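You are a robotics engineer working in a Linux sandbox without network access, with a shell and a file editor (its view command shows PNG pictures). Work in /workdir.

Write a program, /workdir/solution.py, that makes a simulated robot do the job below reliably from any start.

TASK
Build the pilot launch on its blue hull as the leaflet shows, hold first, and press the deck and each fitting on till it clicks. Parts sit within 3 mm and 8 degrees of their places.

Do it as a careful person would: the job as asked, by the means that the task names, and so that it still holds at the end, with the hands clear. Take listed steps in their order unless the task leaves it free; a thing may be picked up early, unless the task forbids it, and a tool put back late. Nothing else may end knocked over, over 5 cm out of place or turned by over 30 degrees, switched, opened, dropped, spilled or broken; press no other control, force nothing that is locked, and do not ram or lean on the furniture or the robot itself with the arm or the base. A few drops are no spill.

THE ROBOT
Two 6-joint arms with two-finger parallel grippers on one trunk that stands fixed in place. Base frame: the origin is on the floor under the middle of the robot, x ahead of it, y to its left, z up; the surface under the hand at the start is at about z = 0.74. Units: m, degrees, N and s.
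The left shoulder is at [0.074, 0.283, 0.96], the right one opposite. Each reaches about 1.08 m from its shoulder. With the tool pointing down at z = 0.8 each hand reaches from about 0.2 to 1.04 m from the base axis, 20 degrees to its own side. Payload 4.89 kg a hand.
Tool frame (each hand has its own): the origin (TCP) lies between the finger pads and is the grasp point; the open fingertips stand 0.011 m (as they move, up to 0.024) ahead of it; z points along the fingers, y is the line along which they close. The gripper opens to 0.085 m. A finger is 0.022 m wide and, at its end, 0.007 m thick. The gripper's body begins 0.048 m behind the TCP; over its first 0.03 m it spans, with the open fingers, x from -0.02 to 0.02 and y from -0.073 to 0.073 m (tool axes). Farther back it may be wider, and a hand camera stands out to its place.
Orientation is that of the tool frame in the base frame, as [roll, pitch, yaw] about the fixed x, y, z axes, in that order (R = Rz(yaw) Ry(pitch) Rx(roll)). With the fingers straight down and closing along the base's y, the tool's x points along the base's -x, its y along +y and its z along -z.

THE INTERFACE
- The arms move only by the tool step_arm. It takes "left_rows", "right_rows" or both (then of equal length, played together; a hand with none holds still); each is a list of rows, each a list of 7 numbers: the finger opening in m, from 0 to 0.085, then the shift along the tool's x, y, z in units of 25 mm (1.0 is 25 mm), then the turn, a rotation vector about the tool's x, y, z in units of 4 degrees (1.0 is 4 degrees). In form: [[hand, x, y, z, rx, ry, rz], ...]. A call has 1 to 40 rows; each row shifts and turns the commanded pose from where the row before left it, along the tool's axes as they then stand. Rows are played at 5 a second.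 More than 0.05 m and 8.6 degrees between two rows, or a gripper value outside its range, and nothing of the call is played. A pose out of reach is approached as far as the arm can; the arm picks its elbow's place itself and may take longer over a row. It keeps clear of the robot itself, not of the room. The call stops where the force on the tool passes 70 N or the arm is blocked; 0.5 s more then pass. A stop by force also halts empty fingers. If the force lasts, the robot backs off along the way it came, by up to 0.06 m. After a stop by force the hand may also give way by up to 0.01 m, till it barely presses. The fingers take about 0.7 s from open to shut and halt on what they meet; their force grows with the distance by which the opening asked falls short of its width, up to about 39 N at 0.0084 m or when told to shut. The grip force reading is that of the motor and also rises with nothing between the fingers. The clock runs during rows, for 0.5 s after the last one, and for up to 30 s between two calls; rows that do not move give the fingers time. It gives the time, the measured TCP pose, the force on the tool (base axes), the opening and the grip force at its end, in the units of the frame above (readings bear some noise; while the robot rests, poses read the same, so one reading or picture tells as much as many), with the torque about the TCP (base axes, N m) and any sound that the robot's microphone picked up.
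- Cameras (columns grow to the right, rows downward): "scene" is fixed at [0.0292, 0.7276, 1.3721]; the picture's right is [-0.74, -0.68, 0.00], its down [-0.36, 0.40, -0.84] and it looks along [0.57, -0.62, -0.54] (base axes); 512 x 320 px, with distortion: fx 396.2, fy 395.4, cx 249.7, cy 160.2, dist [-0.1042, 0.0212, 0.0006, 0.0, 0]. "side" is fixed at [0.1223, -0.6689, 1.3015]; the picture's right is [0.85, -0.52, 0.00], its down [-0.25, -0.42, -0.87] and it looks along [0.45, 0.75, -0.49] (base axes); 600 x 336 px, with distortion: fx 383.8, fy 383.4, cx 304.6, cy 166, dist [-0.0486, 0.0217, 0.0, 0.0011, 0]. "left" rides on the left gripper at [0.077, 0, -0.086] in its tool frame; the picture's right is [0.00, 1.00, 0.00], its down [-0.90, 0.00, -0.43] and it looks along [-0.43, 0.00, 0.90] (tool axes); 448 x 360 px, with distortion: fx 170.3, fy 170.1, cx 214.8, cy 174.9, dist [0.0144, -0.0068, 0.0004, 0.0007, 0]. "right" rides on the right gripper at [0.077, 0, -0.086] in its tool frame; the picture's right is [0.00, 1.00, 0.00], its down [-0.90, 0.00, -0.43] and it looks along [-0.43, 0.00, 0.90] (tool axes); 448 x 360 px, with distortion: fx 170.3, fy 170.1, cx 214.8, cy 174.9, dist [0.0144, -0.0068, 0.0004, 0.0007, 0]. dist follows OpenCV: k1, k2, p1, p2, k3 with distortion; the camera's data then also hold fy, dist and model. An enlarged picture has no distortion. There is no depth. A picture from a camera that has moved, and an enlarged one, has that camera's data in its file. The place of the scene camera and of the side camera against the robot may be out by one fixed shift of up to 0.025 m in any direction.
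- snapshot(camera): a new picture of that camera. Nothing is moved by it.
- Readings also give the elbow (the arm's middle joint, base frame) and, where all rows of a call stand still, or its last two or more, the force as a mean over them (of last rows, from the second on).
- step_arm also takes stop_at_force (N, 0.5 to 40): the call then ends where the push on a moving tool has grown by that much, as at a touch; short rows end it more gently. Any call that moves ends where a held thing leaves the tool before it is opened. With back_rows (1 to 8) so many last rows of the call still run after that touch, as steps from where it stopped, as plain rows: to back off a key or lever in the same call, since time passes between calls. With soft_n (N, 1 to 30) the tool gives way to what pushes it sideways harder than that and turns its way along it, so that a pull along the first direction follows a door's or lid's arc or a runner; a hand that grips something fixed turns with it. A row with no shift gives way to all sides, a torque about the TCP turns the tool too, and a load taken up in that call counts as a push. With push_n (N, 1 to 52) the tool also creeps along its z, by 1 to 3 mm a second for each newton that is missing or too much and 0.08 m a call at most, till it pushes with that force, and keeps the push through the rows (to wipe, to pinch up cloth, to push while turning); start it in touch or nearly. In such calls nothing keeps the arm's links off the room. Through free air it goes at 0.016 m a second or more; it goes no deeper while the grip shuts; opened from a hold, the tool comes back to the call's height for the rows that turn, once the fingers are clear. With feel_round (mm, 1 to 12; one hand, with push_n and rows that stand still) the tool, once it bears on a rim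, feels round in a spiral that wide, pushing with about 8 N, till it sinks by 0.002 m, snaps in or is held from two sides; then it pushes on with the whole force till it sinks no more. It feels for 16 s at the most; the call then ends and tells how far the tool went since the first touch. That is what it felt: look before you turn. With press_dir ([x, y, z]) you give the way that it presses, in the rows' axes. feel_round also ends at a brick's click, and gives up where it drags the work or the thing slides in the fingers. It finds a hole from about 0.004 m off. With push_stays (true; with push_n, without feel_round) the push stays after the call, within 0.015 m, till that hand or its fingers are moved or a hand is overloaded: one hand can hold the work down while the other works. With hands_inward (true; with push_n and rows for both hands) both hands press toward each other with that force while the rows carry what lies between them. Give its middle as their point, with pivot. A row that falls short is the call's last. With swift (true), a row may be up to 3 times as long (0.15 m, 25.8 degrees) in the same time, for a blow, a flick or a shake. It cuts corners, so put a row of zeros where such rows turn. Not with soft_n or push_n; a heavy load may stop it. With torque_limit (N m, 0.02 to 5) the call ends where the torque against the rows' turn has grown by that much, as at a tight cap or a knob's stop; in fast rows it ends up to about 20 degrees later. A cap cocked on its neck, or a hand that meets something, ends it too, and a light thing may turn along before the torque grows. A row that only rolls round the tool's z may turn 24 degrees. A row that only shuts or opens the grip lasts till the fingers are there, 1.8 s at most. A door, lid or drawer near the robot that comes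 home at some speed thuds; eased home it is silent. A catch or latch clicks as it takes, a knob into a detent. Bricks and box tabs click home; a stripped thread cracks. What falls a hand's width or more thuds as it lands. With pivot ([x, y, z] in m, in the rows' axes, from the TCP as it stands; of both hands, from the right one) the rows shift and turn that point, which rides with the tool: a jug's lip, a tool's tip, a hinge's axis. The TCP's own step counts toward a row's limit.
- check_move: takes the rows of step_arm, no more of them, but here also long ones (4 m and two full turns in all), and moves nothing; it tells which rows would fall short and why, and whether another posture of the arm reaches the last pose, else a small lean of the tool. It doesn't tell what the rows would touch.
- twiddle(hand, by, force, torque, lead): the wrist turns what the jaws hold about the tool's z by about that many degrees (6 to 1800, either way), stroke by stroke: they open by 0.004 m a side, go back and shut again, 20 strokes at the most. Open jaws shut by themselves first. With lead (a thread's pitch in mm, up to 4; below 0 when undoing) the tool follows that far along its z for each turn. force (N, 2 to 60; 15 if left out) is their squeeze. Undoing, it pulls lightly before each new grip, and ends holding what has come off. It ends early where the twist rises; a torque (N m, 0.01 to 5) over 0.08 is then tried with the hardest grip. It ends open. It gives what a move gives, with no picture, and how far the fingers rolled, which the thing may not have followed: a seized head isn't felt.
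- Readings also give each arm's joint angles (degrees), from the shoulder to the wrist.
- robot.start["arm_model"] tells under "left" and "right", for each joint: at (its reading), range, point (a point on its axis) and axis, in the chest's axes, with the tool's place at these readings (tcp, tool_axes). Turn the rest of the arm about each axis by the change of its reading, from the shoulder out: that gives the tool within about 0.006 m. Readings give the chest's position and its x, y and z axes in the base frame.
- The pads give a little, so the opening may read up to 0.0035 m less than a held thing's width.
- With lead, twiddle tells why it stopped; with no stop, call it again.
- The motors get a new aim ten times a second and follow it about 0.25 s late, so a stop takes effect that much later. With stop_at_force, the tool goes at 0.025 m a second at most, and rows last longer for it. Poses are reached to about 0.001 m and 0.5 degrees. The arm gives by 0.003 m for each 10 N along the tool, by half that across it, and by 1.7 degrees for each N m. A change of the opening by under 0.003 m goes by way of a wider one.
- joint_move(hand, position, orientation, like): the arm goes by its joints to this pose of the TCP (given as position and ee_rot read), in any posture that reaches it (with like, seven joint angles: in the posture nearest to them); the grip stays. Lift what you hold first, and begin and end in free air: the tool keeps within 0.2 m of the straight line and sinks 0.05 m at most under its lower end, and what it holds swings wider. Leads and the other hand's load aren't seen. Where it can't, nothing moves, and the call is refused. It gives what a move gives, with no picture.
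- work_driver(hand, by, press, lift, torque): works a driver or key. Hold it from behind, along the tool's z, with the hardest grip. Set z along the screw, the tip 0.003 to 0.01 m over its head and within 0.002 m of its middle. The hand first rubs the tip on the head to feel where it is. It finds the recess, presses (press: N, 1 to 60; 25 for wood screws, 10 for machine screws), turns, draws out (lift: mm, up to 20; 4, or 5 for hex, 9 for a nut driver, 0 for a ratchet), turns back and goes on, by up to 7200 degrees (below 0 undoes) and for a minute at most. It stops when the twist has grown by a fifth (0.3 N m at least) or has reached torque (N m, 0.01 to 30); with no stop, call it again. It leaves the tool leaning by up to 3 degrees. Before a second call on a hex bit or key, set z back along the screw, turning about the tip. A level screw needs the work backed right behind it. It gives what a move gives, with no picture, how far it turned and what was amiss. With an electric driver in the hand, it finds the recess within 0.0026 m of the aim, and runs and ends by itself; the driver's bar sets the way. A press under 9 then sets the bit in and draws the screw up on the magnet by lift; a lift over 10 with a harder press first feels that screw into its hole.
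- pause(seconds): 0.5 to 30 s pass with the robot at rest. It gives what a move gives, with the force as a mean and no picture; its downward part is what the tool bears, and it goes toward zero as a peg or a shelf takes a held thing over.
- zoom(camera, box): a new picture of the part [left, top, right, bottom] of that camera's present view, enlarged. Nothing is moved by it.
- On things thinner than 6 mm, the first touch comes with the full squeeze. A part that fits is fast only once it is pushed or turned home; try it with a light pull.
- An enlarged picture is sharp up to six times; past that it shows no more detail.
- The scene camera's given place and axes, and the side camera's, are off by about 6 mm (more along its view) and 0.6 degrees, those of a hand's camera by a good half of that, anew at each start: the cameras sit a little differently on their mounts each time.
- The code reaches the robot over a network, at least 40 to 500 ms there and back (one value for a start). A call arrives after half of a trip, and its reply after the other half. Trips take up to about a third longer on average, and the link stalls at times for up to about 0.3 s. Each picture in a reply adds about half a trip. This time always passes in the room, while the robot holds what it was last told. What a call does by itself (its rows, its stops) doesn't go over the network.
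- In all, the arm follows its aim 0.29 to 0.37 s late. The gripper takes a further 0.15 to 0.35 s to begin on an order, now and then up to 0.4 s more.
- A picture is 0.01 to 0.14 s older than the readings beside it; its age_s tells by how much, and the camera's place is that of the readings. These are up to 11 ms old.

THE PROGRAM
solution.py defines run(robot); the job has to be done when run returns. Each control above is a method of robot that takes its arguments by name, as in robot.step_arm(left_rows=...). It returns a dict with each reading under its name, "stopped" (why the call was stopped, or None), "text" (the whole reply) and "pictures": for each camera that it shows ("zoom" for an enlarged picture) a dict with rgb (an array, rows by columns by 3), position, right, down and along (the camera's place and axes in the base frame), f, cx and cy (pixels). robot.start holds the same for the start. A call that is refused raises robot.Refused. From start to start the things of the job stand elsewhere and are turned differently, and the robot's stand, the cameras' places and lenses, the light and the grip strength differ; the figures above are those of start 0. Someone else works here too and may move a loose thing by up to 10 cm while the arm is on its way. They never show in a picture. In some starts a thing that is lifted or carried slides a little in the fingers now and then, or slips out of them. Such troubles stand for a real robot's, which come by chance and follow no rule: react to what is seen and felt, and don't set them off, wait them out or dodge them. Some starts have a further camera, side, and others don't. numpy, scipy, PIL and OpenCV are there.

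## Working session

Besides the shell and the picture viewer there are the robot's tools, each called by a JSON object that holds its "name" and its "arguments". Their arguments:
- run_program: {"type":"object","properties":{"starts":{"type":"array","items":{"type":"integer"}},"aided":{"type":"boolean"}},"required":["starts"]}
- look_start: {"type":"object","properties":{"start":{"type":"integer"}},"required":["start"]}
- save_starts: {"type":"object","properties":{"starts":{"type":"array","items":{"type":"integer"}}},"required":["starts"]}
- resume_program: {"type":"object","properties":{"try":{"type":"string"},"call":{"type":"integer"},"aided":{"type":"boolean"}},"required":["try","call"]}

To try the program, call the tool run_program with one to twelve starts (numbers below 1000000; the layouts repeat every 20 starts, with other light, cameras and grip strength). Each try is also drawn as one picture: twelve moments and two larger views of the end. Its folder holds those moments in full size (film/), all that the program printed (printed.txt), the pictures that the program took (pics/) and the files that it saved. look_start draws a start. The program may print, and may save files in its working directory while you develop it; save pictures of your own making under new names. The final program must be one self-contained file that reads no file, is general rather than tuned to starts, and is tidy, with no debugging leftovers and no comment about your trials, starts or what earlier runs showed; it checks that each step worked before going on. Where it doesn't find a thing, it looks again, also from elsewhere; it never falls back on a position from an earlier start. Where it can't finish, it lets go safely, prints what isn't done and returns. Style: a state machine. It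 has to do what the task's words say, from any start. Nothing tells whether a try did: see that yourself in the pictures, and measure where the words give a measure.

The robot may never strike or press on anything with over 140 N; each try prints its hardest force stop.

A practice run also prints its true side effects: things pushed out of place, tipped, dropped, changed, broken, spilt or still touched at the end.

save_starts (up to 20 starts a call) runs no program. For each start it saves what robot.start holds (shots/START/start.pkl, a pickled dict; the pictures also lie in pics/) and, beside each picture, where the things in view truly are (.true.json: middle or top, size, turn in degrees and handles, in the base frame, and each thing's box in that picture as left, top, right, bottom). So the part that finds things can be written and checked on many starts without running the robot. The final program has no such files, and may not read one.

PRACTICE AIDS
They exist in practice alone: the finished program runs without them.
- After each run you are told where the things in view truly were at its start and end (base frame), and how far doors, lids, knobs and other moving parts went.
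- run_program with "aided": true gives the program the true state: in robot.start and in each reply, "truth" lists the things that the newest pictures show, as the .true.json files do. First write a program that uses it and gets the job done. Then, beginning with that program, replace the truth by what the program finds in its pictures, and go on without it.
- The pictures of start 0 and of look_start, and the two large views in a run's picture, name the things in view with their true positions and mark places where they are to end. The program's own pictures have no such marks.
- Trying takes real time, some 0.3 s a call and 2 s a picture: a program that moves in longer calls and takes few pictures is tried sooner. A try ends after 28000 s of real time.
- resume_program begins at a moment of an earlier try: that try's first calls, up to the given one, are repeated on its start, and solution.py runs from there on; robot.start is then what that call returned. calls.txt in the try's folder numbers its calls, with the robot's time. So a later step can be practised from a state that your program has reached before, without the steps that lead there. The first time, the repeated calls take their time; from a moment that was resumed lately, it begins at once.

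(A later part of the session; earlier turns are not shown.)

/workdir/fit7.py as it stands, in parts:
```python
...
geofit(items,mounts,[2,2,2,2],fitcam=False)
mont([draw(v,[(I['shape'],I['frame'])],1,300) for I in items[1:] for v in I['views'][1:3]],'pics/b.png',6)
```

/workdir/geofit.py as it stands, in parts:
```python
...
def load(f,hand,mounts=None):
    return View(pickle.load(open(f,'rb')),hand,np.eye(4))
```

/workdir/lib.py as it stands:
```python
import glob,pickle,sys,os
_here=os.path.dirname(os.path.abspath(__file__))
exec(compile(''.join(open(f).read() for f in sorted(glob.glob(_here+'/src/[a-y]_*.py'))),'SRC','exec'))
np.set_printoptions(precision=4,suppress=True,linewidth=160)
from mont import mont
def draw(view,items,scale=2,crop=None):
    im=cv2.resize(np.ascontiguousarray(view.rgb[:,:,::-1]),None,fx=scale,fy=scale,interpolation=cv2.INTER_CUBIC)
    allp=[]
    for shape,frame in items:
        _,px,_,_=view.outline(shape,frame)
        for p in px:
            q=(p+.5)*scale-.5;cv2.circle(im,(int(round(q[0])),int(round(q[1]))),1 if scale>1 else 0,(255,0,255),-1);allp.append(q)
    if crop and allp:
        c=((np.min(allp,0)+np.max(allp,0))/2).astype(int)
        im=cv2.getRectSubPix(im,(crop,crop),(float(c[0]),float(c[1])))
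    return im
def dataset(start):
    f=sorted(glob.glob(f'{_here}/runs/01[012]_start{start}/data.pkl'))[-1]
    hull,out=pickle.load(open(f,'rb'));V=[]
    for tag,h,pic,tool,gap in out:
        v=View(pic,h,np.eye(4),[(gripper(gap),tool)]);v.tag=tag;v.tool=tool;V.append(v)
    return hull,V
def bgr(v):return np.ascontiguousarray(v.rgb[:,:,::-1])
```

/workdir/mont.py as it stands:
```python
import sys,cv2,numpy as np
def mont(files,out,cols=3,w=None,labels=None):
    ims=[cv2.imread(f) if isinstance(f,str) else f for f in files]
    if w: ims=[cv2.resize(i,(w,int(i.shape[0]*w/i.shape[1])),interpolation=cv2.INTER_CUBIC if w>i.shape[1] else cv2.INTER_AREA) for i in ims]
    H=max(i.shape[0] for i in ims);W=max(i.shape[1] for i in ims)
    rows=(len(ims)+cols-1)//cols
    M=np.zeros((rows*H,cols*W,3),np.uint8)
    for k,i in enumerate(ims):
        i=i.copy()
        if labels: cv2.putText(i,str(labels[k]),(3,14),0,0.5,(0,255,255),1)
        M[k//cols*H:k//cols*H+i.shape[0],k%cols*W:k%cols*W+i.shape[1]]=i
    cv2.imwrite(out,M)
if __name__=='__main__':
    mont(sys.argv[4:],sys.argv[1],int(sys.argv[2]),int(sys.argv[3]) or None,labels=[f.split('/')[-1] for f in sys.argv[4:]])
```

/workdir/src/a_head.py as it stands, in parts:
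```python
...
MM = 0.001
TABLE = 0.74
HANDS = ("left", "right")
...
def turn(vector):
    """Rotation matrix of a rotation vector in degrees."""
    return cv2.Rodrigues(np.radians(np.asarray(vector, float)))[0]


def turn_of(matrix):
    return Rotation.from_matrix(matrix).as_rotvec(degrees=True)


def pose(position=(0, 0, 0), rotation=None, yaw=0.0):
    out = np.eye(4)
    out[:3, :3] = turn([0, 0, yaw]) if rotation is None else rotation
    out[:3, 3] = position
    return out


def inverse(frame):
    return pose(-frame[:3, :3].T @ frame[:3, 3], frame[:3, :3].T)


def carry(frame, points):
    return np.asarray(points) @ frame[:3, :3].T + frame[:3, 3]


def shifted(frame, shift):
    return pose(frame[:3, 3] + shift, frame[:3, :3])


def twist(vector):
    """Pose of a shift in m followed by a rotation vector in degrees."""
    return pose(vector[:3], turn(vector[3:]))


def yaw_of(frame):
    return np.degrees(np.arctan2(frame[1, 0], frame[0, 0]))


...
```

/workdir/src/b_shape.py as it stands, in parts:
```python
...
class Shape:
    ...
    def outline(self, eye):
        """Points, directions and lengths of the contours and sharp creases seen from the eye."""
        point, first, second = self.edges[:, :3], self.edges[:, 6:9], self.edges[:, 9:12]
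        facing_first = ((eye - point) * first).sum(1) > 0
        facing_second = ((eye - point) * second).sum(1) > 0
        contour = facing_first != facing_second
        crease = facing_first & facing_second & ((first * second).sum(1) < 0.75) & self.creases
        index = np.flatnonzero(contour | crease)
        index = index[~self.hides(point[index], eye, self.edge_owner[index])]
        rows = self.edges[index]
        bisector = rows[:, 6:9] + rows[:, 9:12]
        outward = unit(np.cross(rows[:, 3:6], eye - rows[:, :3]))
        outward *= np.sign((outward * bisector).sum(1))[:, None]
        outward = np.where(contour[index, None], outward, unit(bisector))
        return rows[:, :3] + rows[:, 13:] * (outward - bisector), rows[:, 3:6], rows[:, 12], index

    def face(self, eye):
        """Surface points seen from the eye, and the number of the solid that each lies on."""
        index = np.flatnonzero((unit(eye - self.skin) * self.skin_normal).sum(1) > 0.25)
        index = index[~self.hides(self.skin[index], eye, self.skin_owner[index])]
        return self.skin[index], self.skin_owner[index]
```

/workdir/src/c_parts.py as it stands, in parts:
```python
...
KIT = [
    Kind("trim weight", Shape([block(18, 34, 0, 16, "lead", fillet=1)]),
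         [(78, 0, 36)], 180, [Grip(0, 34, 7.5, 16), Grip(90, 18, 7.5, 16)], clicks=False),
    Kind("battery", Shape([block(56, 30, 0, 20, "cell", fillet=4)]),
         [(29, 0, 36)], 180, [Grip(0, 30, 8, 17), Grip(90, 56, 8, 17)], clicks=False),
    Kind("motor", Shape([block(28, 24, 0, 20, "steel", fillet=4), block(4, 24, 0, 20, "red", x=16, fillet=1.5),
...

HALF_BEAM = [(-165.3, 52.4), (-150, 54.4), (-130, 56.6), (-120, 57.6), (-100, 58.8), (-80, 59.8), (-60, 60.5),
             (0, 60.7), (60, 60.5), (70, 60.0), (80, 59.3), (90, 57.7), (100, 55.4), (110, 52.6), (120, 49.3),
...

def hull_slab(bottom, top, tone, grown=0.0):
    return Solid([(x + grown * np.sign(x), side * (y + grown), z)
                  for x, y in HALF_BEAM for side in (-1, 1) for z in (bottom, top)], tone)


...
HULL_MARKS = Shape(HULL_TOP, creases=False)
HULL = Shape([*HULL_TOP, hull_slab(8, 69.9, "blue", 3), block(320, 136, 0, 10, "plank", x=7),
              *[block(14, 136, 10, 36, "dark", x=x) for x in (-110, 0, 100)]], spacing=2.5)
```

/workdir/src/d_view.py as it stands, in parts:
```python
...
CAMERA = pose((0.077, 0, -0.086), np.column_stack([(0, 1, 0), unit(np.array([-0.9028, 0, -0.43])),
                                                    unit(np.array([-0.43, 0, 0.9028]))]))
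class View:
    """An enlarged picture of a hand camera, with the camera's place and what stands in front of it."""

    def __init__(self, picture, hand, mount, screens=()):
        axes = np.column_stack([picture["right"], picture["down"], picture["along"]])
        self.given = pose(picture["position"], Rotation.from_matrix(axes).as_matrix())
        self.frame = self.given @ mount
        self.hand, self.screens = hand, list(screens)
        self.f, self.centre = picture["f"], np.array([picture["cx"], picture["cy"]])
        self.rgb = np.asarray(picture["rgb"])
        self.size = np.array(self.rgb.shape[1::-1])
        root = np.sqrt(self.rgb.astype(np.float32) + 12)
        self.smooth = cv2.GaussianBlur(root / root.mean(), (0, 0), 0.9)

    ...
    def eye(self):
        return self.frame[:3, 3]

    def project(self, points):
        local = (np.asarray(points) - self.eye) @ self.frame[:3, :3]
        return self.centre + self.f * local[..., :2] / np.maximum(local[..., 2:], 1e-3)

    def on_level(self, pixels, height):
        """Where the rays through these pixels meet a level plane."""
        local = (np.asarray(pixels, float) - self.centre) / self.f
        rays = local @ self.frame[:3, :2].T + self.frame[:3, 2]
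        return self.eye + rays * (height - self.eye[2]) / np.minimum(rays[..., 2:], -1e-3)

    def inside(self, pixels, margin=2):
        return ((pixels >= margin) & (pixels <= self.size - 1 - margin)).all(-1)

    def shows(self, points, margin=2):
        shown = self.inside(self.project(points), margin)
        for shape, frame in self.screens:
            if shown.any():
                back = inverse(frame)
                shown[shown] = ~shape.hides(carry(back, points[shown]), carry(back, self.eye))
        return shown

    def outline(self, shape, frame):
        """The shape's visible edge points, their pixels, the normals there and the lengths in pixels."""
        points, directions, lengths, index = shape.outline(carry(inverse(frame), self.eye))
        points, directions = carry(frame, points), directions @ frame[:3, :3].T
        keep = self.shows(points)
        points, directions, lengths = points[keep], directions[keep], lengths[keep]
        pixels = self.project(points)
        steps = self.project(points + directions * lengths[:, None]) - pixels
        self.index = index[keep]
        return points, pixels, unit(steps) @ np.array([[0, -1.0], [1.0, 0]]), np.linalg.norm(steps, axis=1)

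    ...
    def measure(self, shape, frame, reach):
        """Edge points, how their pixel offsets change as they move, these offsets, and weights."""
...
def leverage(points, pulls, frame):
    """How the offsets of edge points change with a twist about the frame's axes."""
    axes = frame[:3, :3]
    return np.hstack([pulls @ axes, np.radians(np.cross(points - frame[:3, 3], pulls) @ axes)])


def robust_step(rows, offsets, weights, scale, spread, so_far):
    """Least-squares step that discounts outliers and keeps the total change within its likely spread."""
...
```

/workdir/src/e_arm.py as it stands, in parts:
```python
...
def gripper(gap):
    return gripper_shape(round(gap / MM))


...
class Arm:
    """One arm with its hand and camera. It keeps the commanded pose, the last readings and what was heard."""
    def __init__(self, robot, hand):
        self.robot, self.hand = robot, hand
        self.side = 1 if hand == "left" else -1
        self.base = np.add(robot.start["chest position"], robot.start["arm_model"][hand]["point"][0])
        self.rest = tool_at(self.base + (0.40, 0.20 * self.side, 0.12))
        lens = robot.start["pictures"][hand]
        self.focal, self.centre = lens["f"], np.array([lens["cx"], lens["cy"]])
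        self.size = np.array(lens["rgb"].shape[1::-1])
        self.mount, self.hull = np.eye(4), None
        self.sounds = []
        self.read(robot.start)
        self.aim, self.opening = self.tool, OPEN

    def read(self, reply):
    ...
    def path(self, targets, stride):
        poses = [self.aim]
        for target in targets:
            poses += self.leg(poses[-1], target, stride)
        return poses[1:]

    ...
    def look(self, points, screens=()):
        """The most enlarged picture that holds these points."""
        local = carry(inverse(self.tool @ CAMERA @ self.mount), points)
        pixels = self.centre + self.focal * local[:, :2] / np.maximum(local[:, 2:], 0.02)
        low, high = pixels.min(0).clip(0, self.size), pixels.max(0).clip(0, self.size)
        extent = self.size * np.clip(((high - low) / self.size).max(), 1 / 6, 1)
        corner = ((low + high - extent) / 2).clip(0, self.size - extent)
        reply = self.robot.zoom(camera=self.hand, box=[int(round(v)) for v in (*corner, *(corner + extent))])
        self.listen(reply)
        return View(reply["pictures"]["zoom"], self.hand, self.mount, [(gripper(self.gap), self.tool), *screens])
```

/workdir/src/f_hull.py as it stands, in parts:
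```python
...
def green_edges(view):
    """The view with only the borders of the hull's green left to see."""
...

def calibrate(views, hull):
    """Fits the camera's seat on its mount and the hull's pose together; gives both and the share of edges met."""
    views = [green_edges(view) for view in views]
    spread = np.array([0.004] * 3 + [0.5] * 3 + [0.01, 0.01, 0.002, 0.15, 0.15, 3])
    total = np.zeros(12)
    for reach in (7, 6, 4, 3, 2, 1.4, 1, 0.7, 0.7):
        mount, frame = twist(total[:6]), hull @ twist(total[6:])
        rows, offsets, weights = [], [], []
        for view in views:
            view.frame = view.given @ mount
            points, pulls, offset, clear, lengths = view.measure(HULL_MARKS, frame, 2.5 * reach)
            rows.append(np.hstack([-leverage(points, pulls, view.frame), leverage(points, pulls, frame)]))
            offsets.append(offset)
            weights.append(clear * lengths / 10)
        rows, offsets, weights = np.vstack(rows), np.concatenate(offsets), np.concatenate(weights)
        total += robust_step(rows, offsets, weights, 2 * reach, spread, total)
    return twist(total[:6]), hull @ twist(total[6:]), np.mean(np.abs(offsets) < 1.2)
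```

```bash
cd /workdir; cat > /tmp/c.py <<'E'
import sys;sys.path.insert(0,'/workdir')
from lib import *
for i in (0,1,2,3,13):
    s=pickle.load(open(f'shots/{i}/start.pkl','rb'))
    class R:start=s
    for h in HANDS:
        a=Arm(R,h);v=View(s['pictures'][h],h,np.eye(4));e=inverse(CAMERA)@inverse(a.tool)@v.given
        print(i,h,(e[:3,3]*1e3).round(2),turn_of(e[:3,:3]).round(2),{k:x for k,x in s['pictures'][h].items() if k in('f','fy','cx','cy','dist')})
for s in(0,2,7,13,19):
    hull,V=dataset(s)
    for h in HANDS:
        vs=[v for v in V if v.tag in('cal','wide') and v.hand==h]
        m,F,q=calibrate(vs,hull)
        gs=[green_edges(v) for v in vs];A=[];B=[];W=[]
        for g in gs:
            g.frame=g.given@m
            P,pl,off,cl,ln=g.measure(HULL_MARKS,F,2)
            _,px,n,_=g.outline(HULL_MARKS,F)
            if not len(P):continue
            d=px-g.centre;r2=(d**2).sum(1)/g.f**2;rad=(d*n).sum(1)
            own=HULL_MARKS.edge_owner[g.index];e=HULL_MARKS.edges[g.index]
            outw=np.sign(((g.project(P+0.001*(e[:,6:9]+e[:,9:12])@F[:3,:3].T*(1,1,0.3))-px)*n).sum(1))
            A.append(np.column_stack([-leverage(P,pl,g.frame),leverage(P,pl,F),d[:,0]*n[:,0],d[:,1]*n[:,1],rad*r2,n,outw*(own==0),outw*(own>0),(own==0)*pl[:,2]]));B.append(off);W.append(cl*ln/10)
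        A=np.vstack(A);B=np.concatenate(B);W=np.concatenate(W)
        st=robust_step(A,B,W,1.5,np.array([.004]*3+[.5]*3+[.01,.01,.002,.3,.3,3]+[.02,.02,.02,1,1,1,1,.002]),np.zeros(20))
        print(s,h,(st[:3]*1e3).round(2),st[3:6].round(2),(st[6:9]*1e3).round(2),(st[9:12]+turn_of(turn([0,0,90])@F[:3,:3])).round(2),'f',st[12:15].round(4),'px',st[15:17].round(2),'grow',st[17:19].round(2),'rimz %.2f'%(st[19]*1e3),'%.2f %.2f'%(np.median(abs(B)),np.median(abs(B-A@st))))
E
python3 /tmp/c.py
```

```text
0 left [ 1.2  -1.16  0.11] [ 0.   -0.03  0.02] {'f': 170.3, 'cx': 214.8, 'cy': 174.9, 'fy': 170.1, 'dist': array([ 0.0144, -0.0068,  0.0004,  0.0007,  0.    ])}
0 right [ 0.2   0.31 -0.18] [-0.04 -0.04  0.03] {'f': 170.3, 'cx': 214.8, 'cy': 174.9, 'fy': 170.1, 'dist': array([ 0.0144, -0.0068,  0.0004,  0.0007,  0.    ])}
1 left [0.2  1.23 1.36] [0.05 0.09 0.04] {'f': 170.3, 'cx': 214.8, 'cy': 174.9, 'fy': 170.1, 'dist': array([ 0.0144, -0.0068,  0.0004,  0.0007,  0.    ])}
1 right [-0.1   0.13 -0.05] [0.03 0.11 0.03] {'f': 170.3, 'cx': 214.8, 'cy': 174.9, 'fy': 170.1, 'dist': array([ 0.0144, -0.0068,  0.0004,  0.0007,  0.    ])}
2 left [-1.2   0.24  0.67] [-0.06 -0.   -0.02] {'f': 170.3, 'cx': 214.8, 'cy': 174.9, 'fy': 170.1, 'dist': array([ 0.0144, -0.0068,  0.0004,  0.0007,  0.    ])}
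2 right [-0.1   0.22 -0.  ] [-0.08  0.03 -0.01] {'f': 170.3, 'cx': 214.8, 'cy': 174.9, 'fy': 170.1, 'dist': array([ 0.0144, -0.0068,  0.0004,  0.0007,  0.    ])}
3 left [-1.6   0.92  1.32] [0.02 0.01 0.03] {'f': 170.3, 'cx': 214.8, 'cy': 174.9, 'fy': 170.1, 'dist': array([ 0.0144, -0.0068,  0.0004,  0.0007,  0.    ])}
3 right [-0.1   0.31 -0.41] [0.01 0.01 0.03] {'f': 170.3, 'cx': 214.8, 'cy': 174.9, 'fy': 170.1, 'dist': array([ 0.0144, -0.0068,  0.0004,  0.0007,  0.    ])}
13 left [ 0.14 -1.12  0.02] [ 0.01 -0.04  0.03] {'f': 170.3, 'cx': 214.8, 'cy': 174.9, 'fy': 170.1, 'dist': array([ 0.0144, -0.0068,  0.0004,  0.0007,  0.    ])}
13 right [ 0.13  0.42 -0.06] [ 0.05 -0.02  0.01] {'f': 170.3, 'cx': 214.8, 'cy': 174.9, 'fy': 170.1, 'dist': array([ 0.0144, -0.0068,  0.0004,  0.0007,  0.    ])}
0 left [ 0.24 -0.06 -0.53] [ 0.02 -0.05  0.07] [-0.07  0.15  0.18] [-0.18 -0.05 -0.05] f [0.0033 0.0029 0.0009] px [ 0.18 -0.5 ] grow [-0.68  0.1 ] rimz -0.22 0.54 0.30
0 right [-0.37  0.81  0.32] [ 0.13  0.12 -0.18] [ 0.09 -0.12 -0.1 ] [-0.15 -0.08 -0.02] f [ 0.0003 -0.0012  0.0037] px [0.04 0.99] grow [-0.87  0.16] rimz -0.08 0.64 0.38
2 left [-0.19 -0.53 -0.21] [ 0.02 -0.06  0.11] [-0.08  0.12  0.2 ] [-0.1   0.03 -0.17] f [0.0014 0.0009 0.0016] px [-1.07 -1.75] grow [-0.61  0.1 ] rimz -0.26 0.54 0.29
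2 right [-0.17  0.21  0.64] [ 0.1   0.05 -0.14] [0.08 0.08 0.03] [-0.11 -0.09  0.26] f [-0.0005 -0.0017  0.0013] px [-0.36 -0.53] grow [-0.88  0.12] rimz -0.21 0.63 0.34
7 left [-0.1  -0.1  -0.43] [-0.01  0.06 -0.13] [-0.14  0.31 -0.01] [-0.01 -0.01  0.18] f [0.0038 0.0041 0.0001] px [ 0.13 -0.06] grow [-1.18 -0.05] rimz 0.02 0.54 0.30
7 right [-0.29  1.32  1.7 ] [ 0.21  0.08 -0.14] [ 0.08 -0.08  0.23] [-0.2   0.01 -0.02] f [-0.0049 -0.0062 -0.0002] px [-0.09  0.76] grow [-0.95  0.06] rimz -0.02 0.55 0.32
13 left [ 0.65 -0.03  0.21] [ 0.1  -0.12  0.13] [-0.02  0.09 -0.02] [-0.18 -0.04 -0.11] f [0.0005 0.0006 0.002 ] px [ 0.74 -1.31] grow [-1.08  0.04] rimz 0.01 0.52 0.26
13 right [ 0.23 -0.23  0.67] [ 0.06  0.06 -0.11] [ 0.06  0.15 -0.  ] [-0.11 -0.05  0.05] f [-0.0012 -0.0019  0.0015] px [ 1.13 -1.16] grow [-0.86  0.04] rimz -0.11 0.59 0.27
19 left [-0.34 -0.03  0.15] [ 0.07 -0.08  0.16] [-0.08  0.05  0.03] [-0.1  -0.01 -0.13] f [0.0003 0.     0.0018] px [-1.57 -0.83] grow [-0.82  0.09] rimz -0.15 0.57 0.31
19 right [-0.    0.14  0.68] [ 0.12  0.07 -0.17] [ 0.11  0.03 -0.19] [-0.03 -0.1   0.16] f [-0.0004 -0.0012  0.0012] px [ 0.49 -0.82] grow [-1.12  0.07] rimz 0.07 0.54 0.33
```

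```bash
cd /workdir; cat > /tmp/c.py <<'E'
import sys;sys.path.insert(0,'/workdir')
from lib import *
cal=pickle.load(open('cal.pkl','rb'))
for s in(0,2,7,13,17):
    hull,V=dataset(s)
    for h in HANDS:
        D=[];seen=set()
        for v in V:
            if v.hand==h and v.tool.tobytes() not in seen:
                seen.add(v.tool.tobytes());D.append((v.given[:3,3]-(v.tool@CAMERA)[:3,3])*1e3)
        F=cal[s,h][1];true=np.array([round((F[0,3]-.01)/.05)*.05+.01,round((F[1,3]+.005)/.05)*.05-.005,.74])
        print(s,h,'hull err',((F[:3,3]-true)*1e3).round(1),'mean',np.mean(D,0).round(2),*[d.round(1) for d in D[:9]])
print(V[0].given[:3,3],pickle.load(open('runs/008_start0/b1_a.pkl','rb'))['right'])
E
python3 /tmp/c.py; cat runs/008_start0/printed.txt | cut -c1-150 | head -30
```

```text
0 left hull err [-1.5  0.9 -0.3] mean [-1.18  1.17 -0.57] [-1.1  1.2 -0.3] [-1.3  1.  -0.5] [-1.   0.9 -0.5] [-1.   1.4 -0.5] [-1.   1.2 -0.6] [-1.3  1.  -0.9] [-1.4  1.3 -0.7] [-1.1  0.9 -0.5] [-1.3  1.4 -0.5]
0 right hull err [0.1 0.1 0.2] mean [0.19 0.01 0.13] [ 0.3 -0.   0.1] [ 0.2  0.3 -0.1] [0.2 0.1 0.3] [ 0.1  0.2 -0.2] [ 0.1 -0.1  0.3] [0.1 0.  0.2] [ 0.4 -0.1  0.3] [ 0.2 -0.1  0. ] [ 0.1 -0.   0.2]
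2 left hull err [ 0.2 -1.4 -0.9] mean [ 0.31 -1.28 -0.55] [ 0.3 -1.5 -0.6] [ 0.4 -1.9 -0.4] [ 0.3 -1.4 -0.6] [ 0.4 -1.4 -0.6] [ 0.3 -1.1 -0.7] [ 0.5 -1.2 -0.6] [-0.  -1.3 -0.6] [ 0.2 -1.1 -0.3] [ 0.2 -0.9 -0.4]
2 right hull err [-0.3  0.2  0.3] mean [-0.03  0.    0.21] [ 0.3  0.3 -0. ] [-0.   0.4  0.1] [-0.1  0.2  0.3] [-0.1 -0.2  0.1] [-0.2 -0.1  0.3] [ 0.1 -0.2  0.3] [-0.2 -0.   0.1] [-0.1  0.   0.4] [-0.  -0.3  0.3]
7 left hull err [ 0.9  0.  -0.3] mean [ 1.29  0.22 -0.45] [ 1.3  0.4 -0.5] [ 1.5 -0.1 -0.7] [ 1.2  0.2 -0.4] [ 1.7  0.1 -0.4] [ 0.9  0.3 -0.5] [ 1.2  0.2 -0.6] [ 1.4  0.2 -0.4] [ 1.2  0.1 -0.5] [ 1.3  0.2 -0.2]
7 right hull err [-0.4  0.  -0.9] mean [-0.07 -0.18  0.13] [ 0.1 -0.3  0.1] [0.2 0.1 0.3] [-0.2 -0.   0.1] [ 0.3 -0.1  0.1] [-0.1 -0.3  0.1] [-0.2 -0.4  0. ] [-0.3 -0.1  0.1] [-0.1 -0.2  0.1] [-0.4 -0.2  0.2]
13 left hull err [-1.8 -0.2 -0.8] mean [-1.23 -0.33 -0.48] [-1.5 -0.2 -0.8] [-1.3 -0.4 -0.6] [-1.  -0.4 -0.3] [-1.  -0.5 -0.4] [-1.  -0.3 -0.3] [-1.2 -0.3 -0.6] [-1.7 -0.1 -0.4] [-1.3 -0.4 -0.4] [-1.1 -0.5 -0.5]
13 right hull err [-0.4  0.4 -0.2] mean [0.09 0.01 0.09] [ 0.2  0.2 -0.1] [-0.   0.2 -0.1] [0.2 0.3 0.1] [0.1 0.2 0.1] [0.2 0.2 0. ] [ 0.2 -0.1  0.5] [ 0.2 -0.5  0.1] [-0.1  0.3  0.1] [-0.2 -0.5  0.1]
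17 left hull err [ 1.2  1.6 -1.2] mean [ 1.53  1.   -0.61] [ 1.8  0.9 -0.6] [ 1.7  1.1 -0.8] [ 1.6  0.8 -0.5] [ 1.7  0.6 -0.8] [ 1.4  1.  -0.4] [ 1.4  1.1 -0.7] [ 1.5  1.  -0.6] [ 1.4  1.2 -0.8] [ 1.3  1.3 -0.4]
17 right hull err [-0.6  0.3  0.3] mean [ 0.09 -0.36  0.25] [ 0.3 -0.1  0.4] [ 0.1 -0.1  0.4] [-0.1 -0.3  0.5] [ 0.3 -0.4  0. ] [ 0.  -0.6  0.1] [ 0.  -0.4  0.3] [ 0.1 -0.4  0.5] [ 0.1 -0.3  0.2] [-0.  -0.4 -0. ]
[ 0.7037 -0.0125  1.0889] [ 0.0016  1.     -0.0031]
b1 at 9.9 [-303.4  -26.8   26.2] [-179.9, -0.1, 179.9] [-0.07, 0.17, 0.08] [0.0, 0.01, 0.01] 0.0324 0.1 [] []
b1 shut 11.5 [-303.5  -26.7   26.2] [-179.9, -0.1, 179.9] [0.03, -0.19, 0.09] [-0.01, 0.07, -0.01] 0.0152 38.9 [] []
b1 up 16.2 [-303.3  -27.   210.6] [-179.9, -0.1, 179.9] [-0.08, -0.03, -0.07] [-0.01, -0.06, 0.02] 0.0152 39.3 [] []
b1 hover; seat z 97.0 22.3 [-147.   -34.1  109.8] [-179.7, 0.2, -89.7] [0.16, -0.36, -0.02] [0.0, 0.03, -0.05] 0.0152 38.9 [] []
 touch 25.3 [-146.   -34.2  102. ] [-179.7, 0.2, -89.7] [0.8, -1.4, 0.3] [-0.03, -0.03, 0.02] 0.0152 38.9 ["stopped in row 12 (left hand): the force o
 step 26.6 [-146.3  -34.7  102.1] [-179.6, 0.1, -89.7] [1.27, -2.4, 2.56] [-0.07, -0.02, 0.0] 0.0152 38.8 [] []
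 step 27.9 [-145.9  -34.3  101.4] [-179.5, 0.0, -89.7] [0.51, -3.36, 5.89] [-0.09, -0.03, 0.0] 0.0152 39.0 [] []
 step 29.3 [-146.3  -34.    97.3] [-179.7, 0.1, -89.7] [0.54, -3.34, 1.77] [-0.07, 0.0, 0.02] 0.0152 39.0 [] []
 step 30.6 [-146.3  -34.3   97.1] [-179.6, 0.1, -89.7] [1.34, -2.7, 1.45] [-0.02, -0.02, -0.01] 0.0152 38.5 [] []
 step 32.0 [-146.1  -34.6   96.1] [-179.6, 0.1, -89.7] [0.21, -3.07, 4.34] [-0.04, 0.03, 0.04] 0.0152 38.6 ['heard: snap'] ['heard']
 step 33.3 [-146.1  -34.5   96.1] [-179.8, 0.1, -89.7] [-3.06, -2.34, 7.69] [-0.03, 0.12, 0.03] 0.0152 38.4 [] []
 step 34.6 [-146.1  -34.6   96.1] [-179.6, 0.1, -89.7] [-0.86, -2.52, 11.32] [-0.06, 0.1, 0.01] 0.0152 38.6 [] []
 step 36.0 [-146.1  -34.6   96.1] [-179.7, 0.3, -89.7] [-2.89, -0.48, 14.15] [0.01, 0.11, 0.0] 0.0152 39.0 [] []
 step 37.3 [-146.1  -34.5   96. ] [-179.6, 0.3, -89.7] [-4.25, -0.21, 19.33] [0.05, 0.16, 0.0] 0.0152 38.6 [] []
 step 38.6 [-146.   -34.4   96. ] [-179.5, 0.3, -89.7] [-5.06, 0.12, 21.61] [0.06, 0.14, 0.0] 0.0152 38.6 [] []
 step 40.0 [-146.1  -34.3   96. ] [-179.4, 0.3, -89.7] [-6.24, 0.55, 26.59] [0.02, 0.09, -0.01] 0.0152 38.5 [] []
 step 41.3 [-146.1  -34.3   95.9] [-179.4, 0.3, -89.7] [-6.98, 0.53, 28.59] [0.06, 0.11, 0.01] 0.0152 38.3 [] []
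 step 42.7 [-146.1  -34.2   95.8] [-179.4, 0.4, -89.7] [-7.51, 0.74, 31.53] [0.05, 0.09, -0.01] 0.0152 38.8 [] []
 left 49.0 [-147.8  -34.2  144.5] [-179.8, 0.3, -90.0] [-0.09, 0.05, -0.04] [-0.03, -0.02, 0.01] 0.0261 0.1 [] []
b2 at 57.6 [-219.1 -227.9   26.1] [180.0, 0.1, 180.0] [-0.03, 0.07, 0.03] [0.01, 0.02, -0.03] 0.0321 0.0 [] []
b2 shut 59.4 [-219.1 -227.8   26.2] [180.0, 0.1, 180.0] [0.0, 0.01, 0.01] [0.01, 0.02, 0.0] 0.0155 38.5 [] []
b2 up 64.1 [-219.1 -227.6  211.5] [180.0, 0.1, 180.0] [-0.22, 0.49, 0.28] [-0.01, 0.02, -0.01] 0.0155 38.8 [] []
b2 hover; seat z 97.0 70.2 [-146.7   36.4  109. ] [179.9, 0.0, -89.7] [0.26, 0.17, -0.12] [0.01, 0.02, -0.02] 0.0151 39.0 [] []
 touch 73.8 [-146.9   35.9   96.1] [179.9, -0.1, -89.8] [0.7, -1.5, 3.0] [0.0, 0.03, -0.02] 0.0151 39.3 ['heard: snap'] ['heard']
 step 75.2 [-146.9   36.    96.1] [179.8, 0.0, -89.8] [-1.25, 0.11, 7.05] [0.05, 0.09, 0.0] 0.0156 39.0 [] []
 step 76.5 [-146.9   36.    96.1] [179.8, 0.0, -89.8] [-1.97, 0.26, 9.67] [0.01, 0.1, -0.01] 0.0156 39.1 [] []
 step 77.8 [-146.8   36.    96.1] [179.9, 0.0, -89.8] [-3.01, 0.42, 14.09] [0.02, 0.13, -0.02] 0.0153 38.8 [] []
 step 79.2 [-146.9   36.2   96. ] [179.9, 0.1, -89.8] [-3.26, 0.7, 16.51] [0.05, 0.14, -0.03] 0.0156 38.9 [] []
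 step 80.5 [-146.9   36.8   95.6] [180.0, 0.1, -89.7] [-3.06, 0.29, 20.14] [0.1, 0.16, 0.0] 0.0156 38.7 [] []
 step 81.9 [-146.8   37.1   95.5] [-179.8, 0.2, -89.7] [-2.98, 2.23, 22.66] [0.12, 0.07, 0.01] 0.0156 39.2 [] []
```

```bash
cd /workdir; python3 - <<'E'
import numpy as np,re
s=open('src/c_parts.py').read()
ns={};exec(s[s.index('HALF_BEAM ='):s.index('def hull_slab')],ns);hb=np.array(ns['HALF_BEAM'])
sl=np.gradient(hb[:,1],hb[:,0]);y=hb[:,1]-0.33*np.sqrt(1+sl**2);print(np.c_[hb[:,0],y.round(1)].tolist())
new='''HALF_BEAM = [(-165, 52.1), (-150, 54.1), (-130, 56.3), (-120, 57.2), (-100, 58.5), (-80, 59.5), (-60, 60.1),
             (0, 60.3), (60, 60.2), (70, 59.7), (80, 58.9), (90, 57.4), (100, 55.1), (110, 52.3), (120, 48.9),
             (130, 44.7), (140, 40.0), (150, 34.7), (160, 28.5), (170, 21.3), (180, 13.3), (194.6, 0.6)]


'''
open('src/c_parts.py','w').write(s[:s.index('HALF_BEAM =')]+new+s[s.index('def hull_slab'):])
E
cat > /tmp/c.py <<'E'
import sys;sys.path.insert(0,'/workdir')
from lib import *
res={}
for s in(0,2,5,7,13,17,19):
    hull,V=dataset(s)
    for h in HANDS:
        vs=[v for v in V if v.tag in('cal','wide') and v.hand==h]
        G=[v.given for v in vs];T=[v.tool@CAMERA for v in vs]
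        d=np.mean([g[:3,3]-t[:3,3] for g,t in zip(G,T)],0)
        G=[shifted(g,-d) for g in G]
        Av=[pose((g[:3,3]+t[:3,3])/2,g[:3,:3]@turn(turn_of(g[:3,:3].T@t[:3,:3])/2)) for g,t in zip(G,T)]
        for name,Fs in(('given',G),('tool',T),('avg',Av)):
            for v,f in zip(vs,Fs):v.given=f
            m,F,q=calibrate(vs,hull);o=[]
            for v in vs[:10]:
                g=green_edges(v);g.frame=g.given@m
                P,pl,off,cl,ln=g.measure(HULL_MARKS,F,2);o.append(off)
            true=np.array([round((F[0,3]-.01)/.05)*.05+.01,round((F[1,3]+.005)/.05)*.05-.005,.74])
            res.setdefault(name,[]).append([*(F[:3,3]-true)*1e3,*turn_of(turn([0,0,90])@F[:3,:3]),q,np.mean(np.minimum(abs(np.concatenate(o)),1.5))])
for k,r in res.items():print(k,np.mean(r,0).round(3),np.std(r,0).round(3))
E
python3 /tmp/c.py
```

```text
[[-165.3, 52.1], [-150.0, 54.1], [-130.0, 56.3], [-120.0, 57.3], [-100.0, 58.5], [-80.0, 59.5], [-60.0, 60.2], [0.0, 60.4], [60.0, 60.2], [70.0, 59.7], [80.0, 59.0], [90.0, 57.4], [100.0, 55.1], [110.0, 52.3], [120.0, 48.9], [130.0, 44.7], [140.0, 40.0], [150.0, 34.7], [160.0, 28.5], [170.0, 21.3], [180.0, 13.3], [195.3, 0.1]]
given [-0.224  0.008 -0.136 -0.153 -0.03  -0.013  0.869  0.34 ] [0.257 0.284 0.332 0.063 0.039 0.114 0.033 0.031]
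tool [-0.181  0.05  -0.036 -0.165  0.    -0.016  0.872  0.361] [0.08  0.152 0.28  0.053 0.042 0.117 0.032 0.028]
avg [-0.202  0.038 -0.077 -0.159 -0.016 -0.014  0.877  0.314] [0.12  0.195 0.194 0.047 0.023 0.091 0.029 0.021]
```

```bash
cd /workdir; python3 - <<'E'
s=open('src/d_view.py').read()
a=s.index('    def __init__(self, picture');b=s.index('        self.f, self.centre')
s=s[:a]+'''    def __init__(self, picture, tool, mount, screens=()):
        self.tool, self.frame, self.screens = tool, tool @ CAMERA @ mount, list(screens)
'''+s[b:]
s=s.replace("        self.index = index[keep]\n","").replace("points, directions, lengths, index = shape.outline","points, directions, lengths = shape.outline")
open('src/d_view.py','w').write(s)
s=open('src/b_shape.py').read()
s=s.replace("rows[:, 3:6], rows[:, 12], index","rows[:, 3:6], rows[:, 12]")
open('src/b_shape.py','w').write(s)
s=open('src/e_arm.py').read()
s=s.replace('View(reply["pictures"]["zoom"], self.hand, self.mount','View(reply["pictures"]["zoom"], self.tool, self.mount').replace("self.mount, self.hull = np.eye(4), None","self.mount = np.eye(4)")
open('src/e_arm.py','w').write(s)
s=open('src/f_hull.py').read()
s=s[:s.index('def calibrate')]+'''def calibrate(albums, hull):
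    """Fits the hull's pose and each camera's seat on its mount; also gives the least share of edges met."""
    albums = [[green_edges(view) for view in views] for views in albums]
    spread = np.array([0.01, 0.01, 0.002, 1e-4, 1e-4, 3] + ([0.004] * 3 + [0.5] * 3) * len(albums))
    total = np.zeros(len(spread))
    for reach in (7, 6, 4, 3, 2, 1.4, 1, 0.7, 0.7):
        frame = hull @ twist(total[:6])
        table = []
        for number, views in enumerate(albums, 1):
            columns = slice(6 * number, 6 * number + 6)
            for view in views:
                view.frame = view.tool @ CAMERA @ twist(total[columns])
                points, pulls, offsets, clear, lengths = view.measure(HULL_MARKS, frame, 2.5 * reach)
                rows = np.zeros((len(points), len(spread)))
                rows[:, :6], rows[:, columns] = leverage(points, pulls, frame), -leverage(points, pulls, view.frame)
                table.append((rows, offsets, clear * lengths / 10, np.full(len(points), number)))
        rows, offsets, weights, numbers = map(np.concatenate, zip(*table))
        total += robust_step(rows, offsets, weights, 2 * reach, spread, total)
    met = min(np.mean(np.abs(offsets[numbers == number + 1]) < 1.2) for number in range(len(albums)))
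    return hull @ twist(total[:6]), [twist(part) for part in total[6:].reshape(-1, 6)], met
'''
open('src/f_hull.py','w').write(s)
s=open('lib.py').read()
s=s.replace("v=View(pic,h,np.eye(4),[(gripper(gap),tool)]);v.tag=tag;v.tool=tool;V.append(v)","v=View(pic,tool,cal[start][1][HANDS.index(h)] if start in cal else np.eye(4),[(gripper(gap),tool)]);v.tag=tag;v.hand=h;V.append(v)").replace("    hull,out=pickle","    cal=pickle.load(open(_here+'/cal2.pkl','rb')) if os.path.exists(_here+'/cal2.pkl') else {}\n    hull,out=pickle").replace("return hull,V","return (cal[start][0] if start in cal else hull),V")
s+='''
import json
NAMES={'steering servo':'servo','launch motor':'motor','launch battery':'battery','trim weight':'trim weight','main deck':'deck','deck bollard':'bollard','towing post':'towing post','anchor winch':'winch','launch cabin':'cabin','life raft':'life raft','mushroom vent':'vent','smoke stack':'smoke stack','wheelhouse':'wheelhouse','wheelhouse roof':'roof'}
K={k.name:k for k in KIT}
STARTS=(0,2,5,6,7,10,13,15,17,19)
def truth(s):
    T={}
    for f in glob.glob(f'{_here}/shots/{s%20}/pics/*.true.json'):
        for t in json.load(open(f))['things']:
            if t['name'] in NAMES:
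                k=K[NAMES[t['name']]];F=pose((*t['centre'][:2],TABLE),yaw=t['yaw'])
                T[k.name,tuple(t['centre'])]=(k,F@pose((-k.shape.middle[0],0,0)))
    return list(T.values())
'''
open('lib.py','w').write(s)
E
cat > cal.py <<'E'
from lib import *
out={}
for s in STARTS:
    hull,V=dataset(s)
    F,m,q=calibrate([[v for v in V if v.tag in('cal','wide') and v.hand==h] for h in HANDS],hull);out[s]=F,m
    print(s,F[:3,3].round(4),round(yaw_of(F),2),round(q,2))
pickle.dump(out,open('cal2.pkl','wb'))
E
python3 cal.py
cat > /tmp/c.py <<'E'
import sys;sys.path.insert(0,'/workdir')
from lib import *
for s in STARTS:
    hull,V=dataset(s)
    for h in HANDS:
        o=[]
        for v in V:
            if v.hand==h and v.tag=='wide':
                L=np.log(v.rgb.astype(np.float32)+8).reshape(-1,3);u=L[:,0]-L[:,1];w=L[:,2]-L[:,1]
                H,a,b=np.histogram2d(u,w,[np.arange(-.1,.4,.01),np.arange(-.6,.1,.01)]);H=ndimage.gaussian_filter(H,1.5);i,j=np.unravel_index(H.argmax(),H.shape)
                m=(abs(u-a[i])<.03)&(abs(w-b[j])<.04)
                o.append('(%.2f %.2f g%d %.2f)'%(a[i],b[j],np.exp(np.median(L[m,1])),m.mean()))
        print(s,h,*o)
E
python3 /tmp/c.py
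```

```text
0 [0.61   0.095  0.7399] -89.97 0.83
2 [ 0.66   -0.0049  0.7404] -89.89 0.85
5 [0.76   0.0951 0.74  ] -89.95 0.87
6 [0.76   0.1448 0.7403] -89.98 0.83
7 [0.76   0.0948 0.7402] -90.14 0.83
10 [ 0.7099 -0.005   0.7397] -90.04 0.81
13 [ 0.76   -0.0548  0.7399] -90.12 0.85
15 [0.61   0.0449 0.74  ] -90.06 0.87
17 [ 0.7599 -0.0547  0.7401] -89.98 0.82
19 [ 0.76   -0.0051  0.7403] -89.91 0.85
0 left (0.13 -0.24 g138 0.45) (0.12 -0.22 g178 0.37) (0.12 -0.22 g185 0.72) (0.12 -0.23 g159 0.83)
0 right (0.03 -0.17 g155 0.37) (0.03 -0.16 g165 0.38) (0.03 -0.16 g162 0.58) (0.03 -0.17 g137 0.57)
2 left (0.11 -0.18 g125 0.43) (0.10 -0.17 g157 0.36) (0.10 -0.17 g167 0.67) (0.11 -0.18 g146 0.81)
2 right (0.15 -0.20 g139 0.45) (0.14 -0.18 g159 0.35) (0.15 -0.19 g147 0.49) (0.15 -0.20 g138 0.65)
5 left (0.08 -0.20 g149 0.35) (0.08 -0.18 g173 0.36) (0.08 -0.18 g189 0.69) (0.09 -0.20 g157 0.85)
5 right (0.15 -0.25 g157 0.38) (0.15 -0.23 g171 0.34) (0.15 -0.23 g167 0.47) (0.15 -0.24 g148 0.53)
6 left (0.03 -0.10 g184 0.38) (0.11 -0.25 g157 0.35) (0.11 -0.25 g173 0.68) (0.12 -0.26 g130 0.69)
6 right (0.12 -0.28 g122 0.50) (0.11 -0.25 g155 0.37) (0.11 -0.26 g162 0.48) (0.12 -0.27 g121 0.67)
7 left (0.12 -0.21 g142 0.42) (0.12 -0.20 g191 0.39) (0.12 -0.20 g188 0.68) (0.12 -0.20 g167 0.85)
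7 right (0.11 -0.19 g156 0.42) (0.10 -0.18 g167 0.39) (0.10 -0.18 g156 0.56) (0.10 -0.18 g151 0.58)
10 left (0.13 -0.21 g150 0.44) (0.12 -0.20 g188 0.38) (0.12 -0.20 g162 0.65) (0.14 -0.23 g145 0.75)
10 right (0.10 -0.20 g148 0.37) (0.10 -0.18 g160 0.41) (0.10 -0.19 g157 0.55) (0.10 -0.20 g135 0.53)
13 left (0.05 -0.06 g179 0.27) (0.13 -0.20 g167 0.34) (0.13 -0.20 g181 0.66) (0.12 -0.19 g167 0.57)
13 right (0.11 -0.19 g159 0.41) (0.11 -0.18 g173 0.36) (0.11 -0.18 g176 0.51) (0.11 -0.19 g157 0.62)
15 left (0.02 -0.04 g157 0.47) (0.09 -0.16 g184 0.36) (0.09 -0.16 g168 0.69) (0.10 -0.18 g121 0.65)
15 right (0.02 -0.03 g153 0.36) (0.10 -0.16 g157 0.38) (0.10 -0.16 g149 0.48) (0.11 -0.17 g139 0.69)
17 left (0.02 -0.11 g225 0.32) (0.11 -0.26 g218 0.33) (0.10 -0.26 g222 0.54) (0.11 -0.26 g185 0.72)
17 right (0.10 -0.26 g148 0.39) (0.09 -0.23 g180 0.32) (0.10 -0.25 g149 0.53) (0.10 -0.26 g147 0.70)
19 left (0.13 -0.23 g135 0.45) (0.12 -0.22 g165 0.37) (0.12 -0.22 g171 0.67) (0.13 -0.23 g142 0.81)
19 right (-0.00 -0.03 g167 0.34) (0.07 -0.15 g177 0.31) (0.08 -0.17 g165 0.55) (0.08 -0.17 g149 0.49)
```

```bash
cd /workdir; cat > src/g_tone.py <<'E'


# ---------------------------------------------------------------- colours

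def log_colours(rgb):
    """Redness, blueness and brightness of each pixel on log scales."""
    red, green, blue = np.moveaxis(np.log(cv2.GaussianBlur(rgb.astype(np.float32), (0, 0), 0.7) + 12), -1, 0)
    return np.dstack([red - green, blue - green, (red + green + blue) / 3])


def wood_tint(views):
    """The commonest tint in one camera's pictures of the table."""
    tints = np.vstack([log_colours(view.rgb)[::3, ::3, :2].reshape(-1, 2) for view in views])
    counts, reds, blues = np.histogram2d(*tints.T, [np.arange(-0.1, 0.4, 0.005), np.arange(-0.6, 0.0, 0.005)])
    i, j = np.unravel_index(ndimage.gaussian_filter(counts, 4).argmax(), counts.shape)
    return np.array([reds[i], blues[j]], np.float32) + 0.0025


def against_wood(rgb, tint):
    """Log colours less the table's tint and the brightness of the bare table nearby."""
    colours = log_colours(rgb)
    colours[..., :2] -= tint
    coarse = colours[::4, ::4]
    wood = np.exp(-0.5 * ((coarse[..., 0] / 0.025) ** 2 + (coarse[..., 1] / 0.04) ** 2))
    light = np.full(wood.shape, np.percentile(coarse[..., 2], 70), np.float32)
    for width in (30, 8):
        weight = wood * np.exp(-0.5 * ((coarse[..., 2] - light) / 0.4) ** 2)
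        light += (cv2.GaussianBlur(weight * (coarse[..., 2] - light), (0, 0), width)
                  / (cv2.GaussianBlur(weight, (0, 0), width) + 0.02))
    colours[..., 2] -= cv2.resize(light, colours.shape[1::-1])
    return colours
E
cat > tones.py <<'E'
from lib import *
def fit(shape,frame,views,spread,reaches):
    total=np.zeros(6)
    for reach in reaches:
        F=frame@twist(total);T=[]
        for v in views:
            px=v.f/np.linalg.norm(v.eye-F[:3,3])*MM
            P,pl,off,cl,ln=v.measure(shape,F,max(reach*px,1.2))
            T.append((leverage(P,pl,F),off,cl*ln/10))
        A,B,W=map(np.concatenate,zip(*T))
        total+=robust_step(A,B,W,max(reach*px*.7,1),spread,total)
    return frame@twist(total)
if __name__=='__main__':
    D={};extra=pickle.load(open('extra.pkl','rb')) if os.path.exists('extra.pkl') else {}
    for s in STARTS:
        hull,V=dataset(s)
        tint={h:wood_tint([v for v in V if v.hand==h and v.tag=='wide']) for h in HANDS}
        things=truth(s)+[(K[n],F) for n,F in extra.get(s,[])]
        for v in V:
            if v.tag=='cal':continue
            v.screens.append((HULL,hull));C=against_wood(v.rgb,tint[v.hand])
            for k,F in things:
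                if not v.inside(v.project(F[:3,3]),10):continue
                P,own=k.shape.face(carry(inverse(F),v.eye));P=carry(F,P);ok=v.shows(P)
                if ok.mean()<.9:continue
                px=np.round(v.project(P[ok])).astype(int);c=C[px[:,1],px[:,0]]
                for t in set(so.tone for so in k.shape.solids):
                    m=np.array([k.shape.solids[o].tone==t for o in own[ok]])
                    D.setdefault((k.name,t),[]).append(c[m])
            g=np.stack(np.meshgrid(np.arange(10,440,12),np.arange(10,350,12)),-1).reshape(-1,2);P=v.on_level(g,TABLE);q=carry(inverse(hull),P)
            ok=(abs(q[:,0])<.42)&(q[:,1]>-.24)&(q[:,1]<.14)&v.shows(P)
            for k,F in things:ok&=np.linalg.norm(P-F[:3,3],axis=1)>k.shape.radius+.01
            D.setdefault(('table','wood'),[]).append(C[g[ok,1],g[ok,0]])
    D={k:np.vstack(x) for k,x in D.items()};pickle.dump(D,open('tones.pkl','wb'))
    ims=[];lab=[]
    for k,c in sorted(D.items(),key=lambda e:e[0][::-1]):
        def h2(a,b,ra,rb):
            H=np.histogram2d(b,a,[np.linspace(*rb,161),np.linspace(*ra,161)])[0][::-1];H=np.sqrt(ndimage.gaussian_filter(H,.7));im=cv2.applyColorMap((H/H.max()*255).astype(np.uint8),cv2.COLORMAP_INFERNO)
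            x=int((0-ra[0])/(ra[1]-ra[0])*160);y=160-int((0-rb[0])/(rb[1]-rb[0])*160);im[:,x]//=2;im[:,x]+=60;im[y]//=2;im[y]+=60;return im
        ims.append(np.hstack([h2(c[:,0],c[:,1],(-1.2,1.2),(-1.4,1.0)),h2(c[:,1],c[:,2],(-1.4,1.0),(-2.2,.8))]));lab.append(' '.join(k))
    mont(ims,'pics/a.png',6,labels=lab)
E
time python3 tones.py
```

```text
real	0m8.864s
user	0m8.508s
sys	0m0.364s
```

View /workdir/pics/a.png

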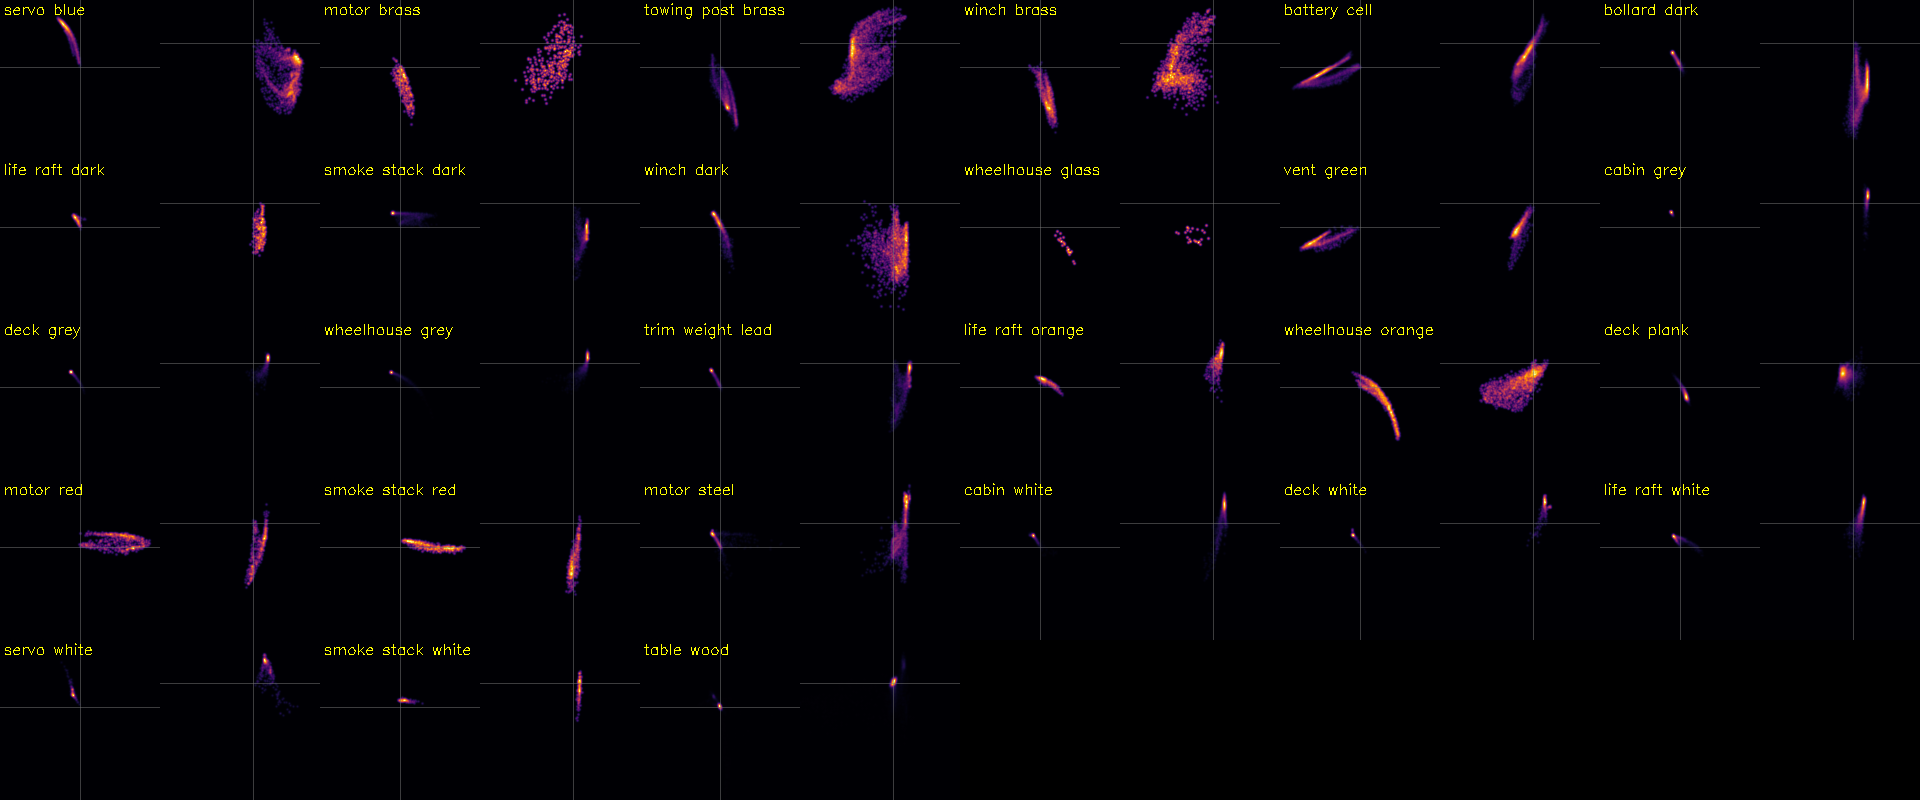

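```bash
cd /workdir; cat > /tmp/o.py <<'E'
import sys;sys.path.insert(0,'/workdir')
from lib import *
ims=[]
for s in (15,19,6,17):
    hull,V=dataset(s);c=hull[:3,3]
    xs=np.arange(0.40,-0.36,-0.0013);ys=np.arange(0.6,-0.6,-0.0013)
    G=np.stack([*np.meshgrid(xs,ys,indexing='ij'),np.zeros((len(xs),len(ys)))],-1)+c
    acc=np.zeros((*G.shape[:2],3));n=np.zeros(G.shape[:2])
    for v in V:
        if v.tag=='wide':
            px=v.project(G).astype(np.float32);m=v.shows(G.reshape(-1,3)).reshape(n.shape)
            acc+=cv2.remap(bgr(v),px,None,1)*m[...,None];n+=m
    im=(acc/np.maximum(n,1)[...,None]).astype(np.uint8)
    for k in range(-5,6):cv2.putText(im,str(k),(int((0.6-k/10)/0.0013),12),0,.4,(0,255,255));cv2.putText(im,'-'+str(k),(0,int((0.4-k/10)/0.0013)+4),0,.4,(0,255,255))
    ims.append(im)
mont(ims,'pics/a.png',2)
hull,V=dataset(13)
mont([draw(v,[(HULL,hull)],1) for v in V if v.tag=='wide' and v.inside(v.project(hull[:3,3]),-150)][:4],'pics/b.png',4)
E
python3 /tmp/o.py
```

```text
(no output)
```

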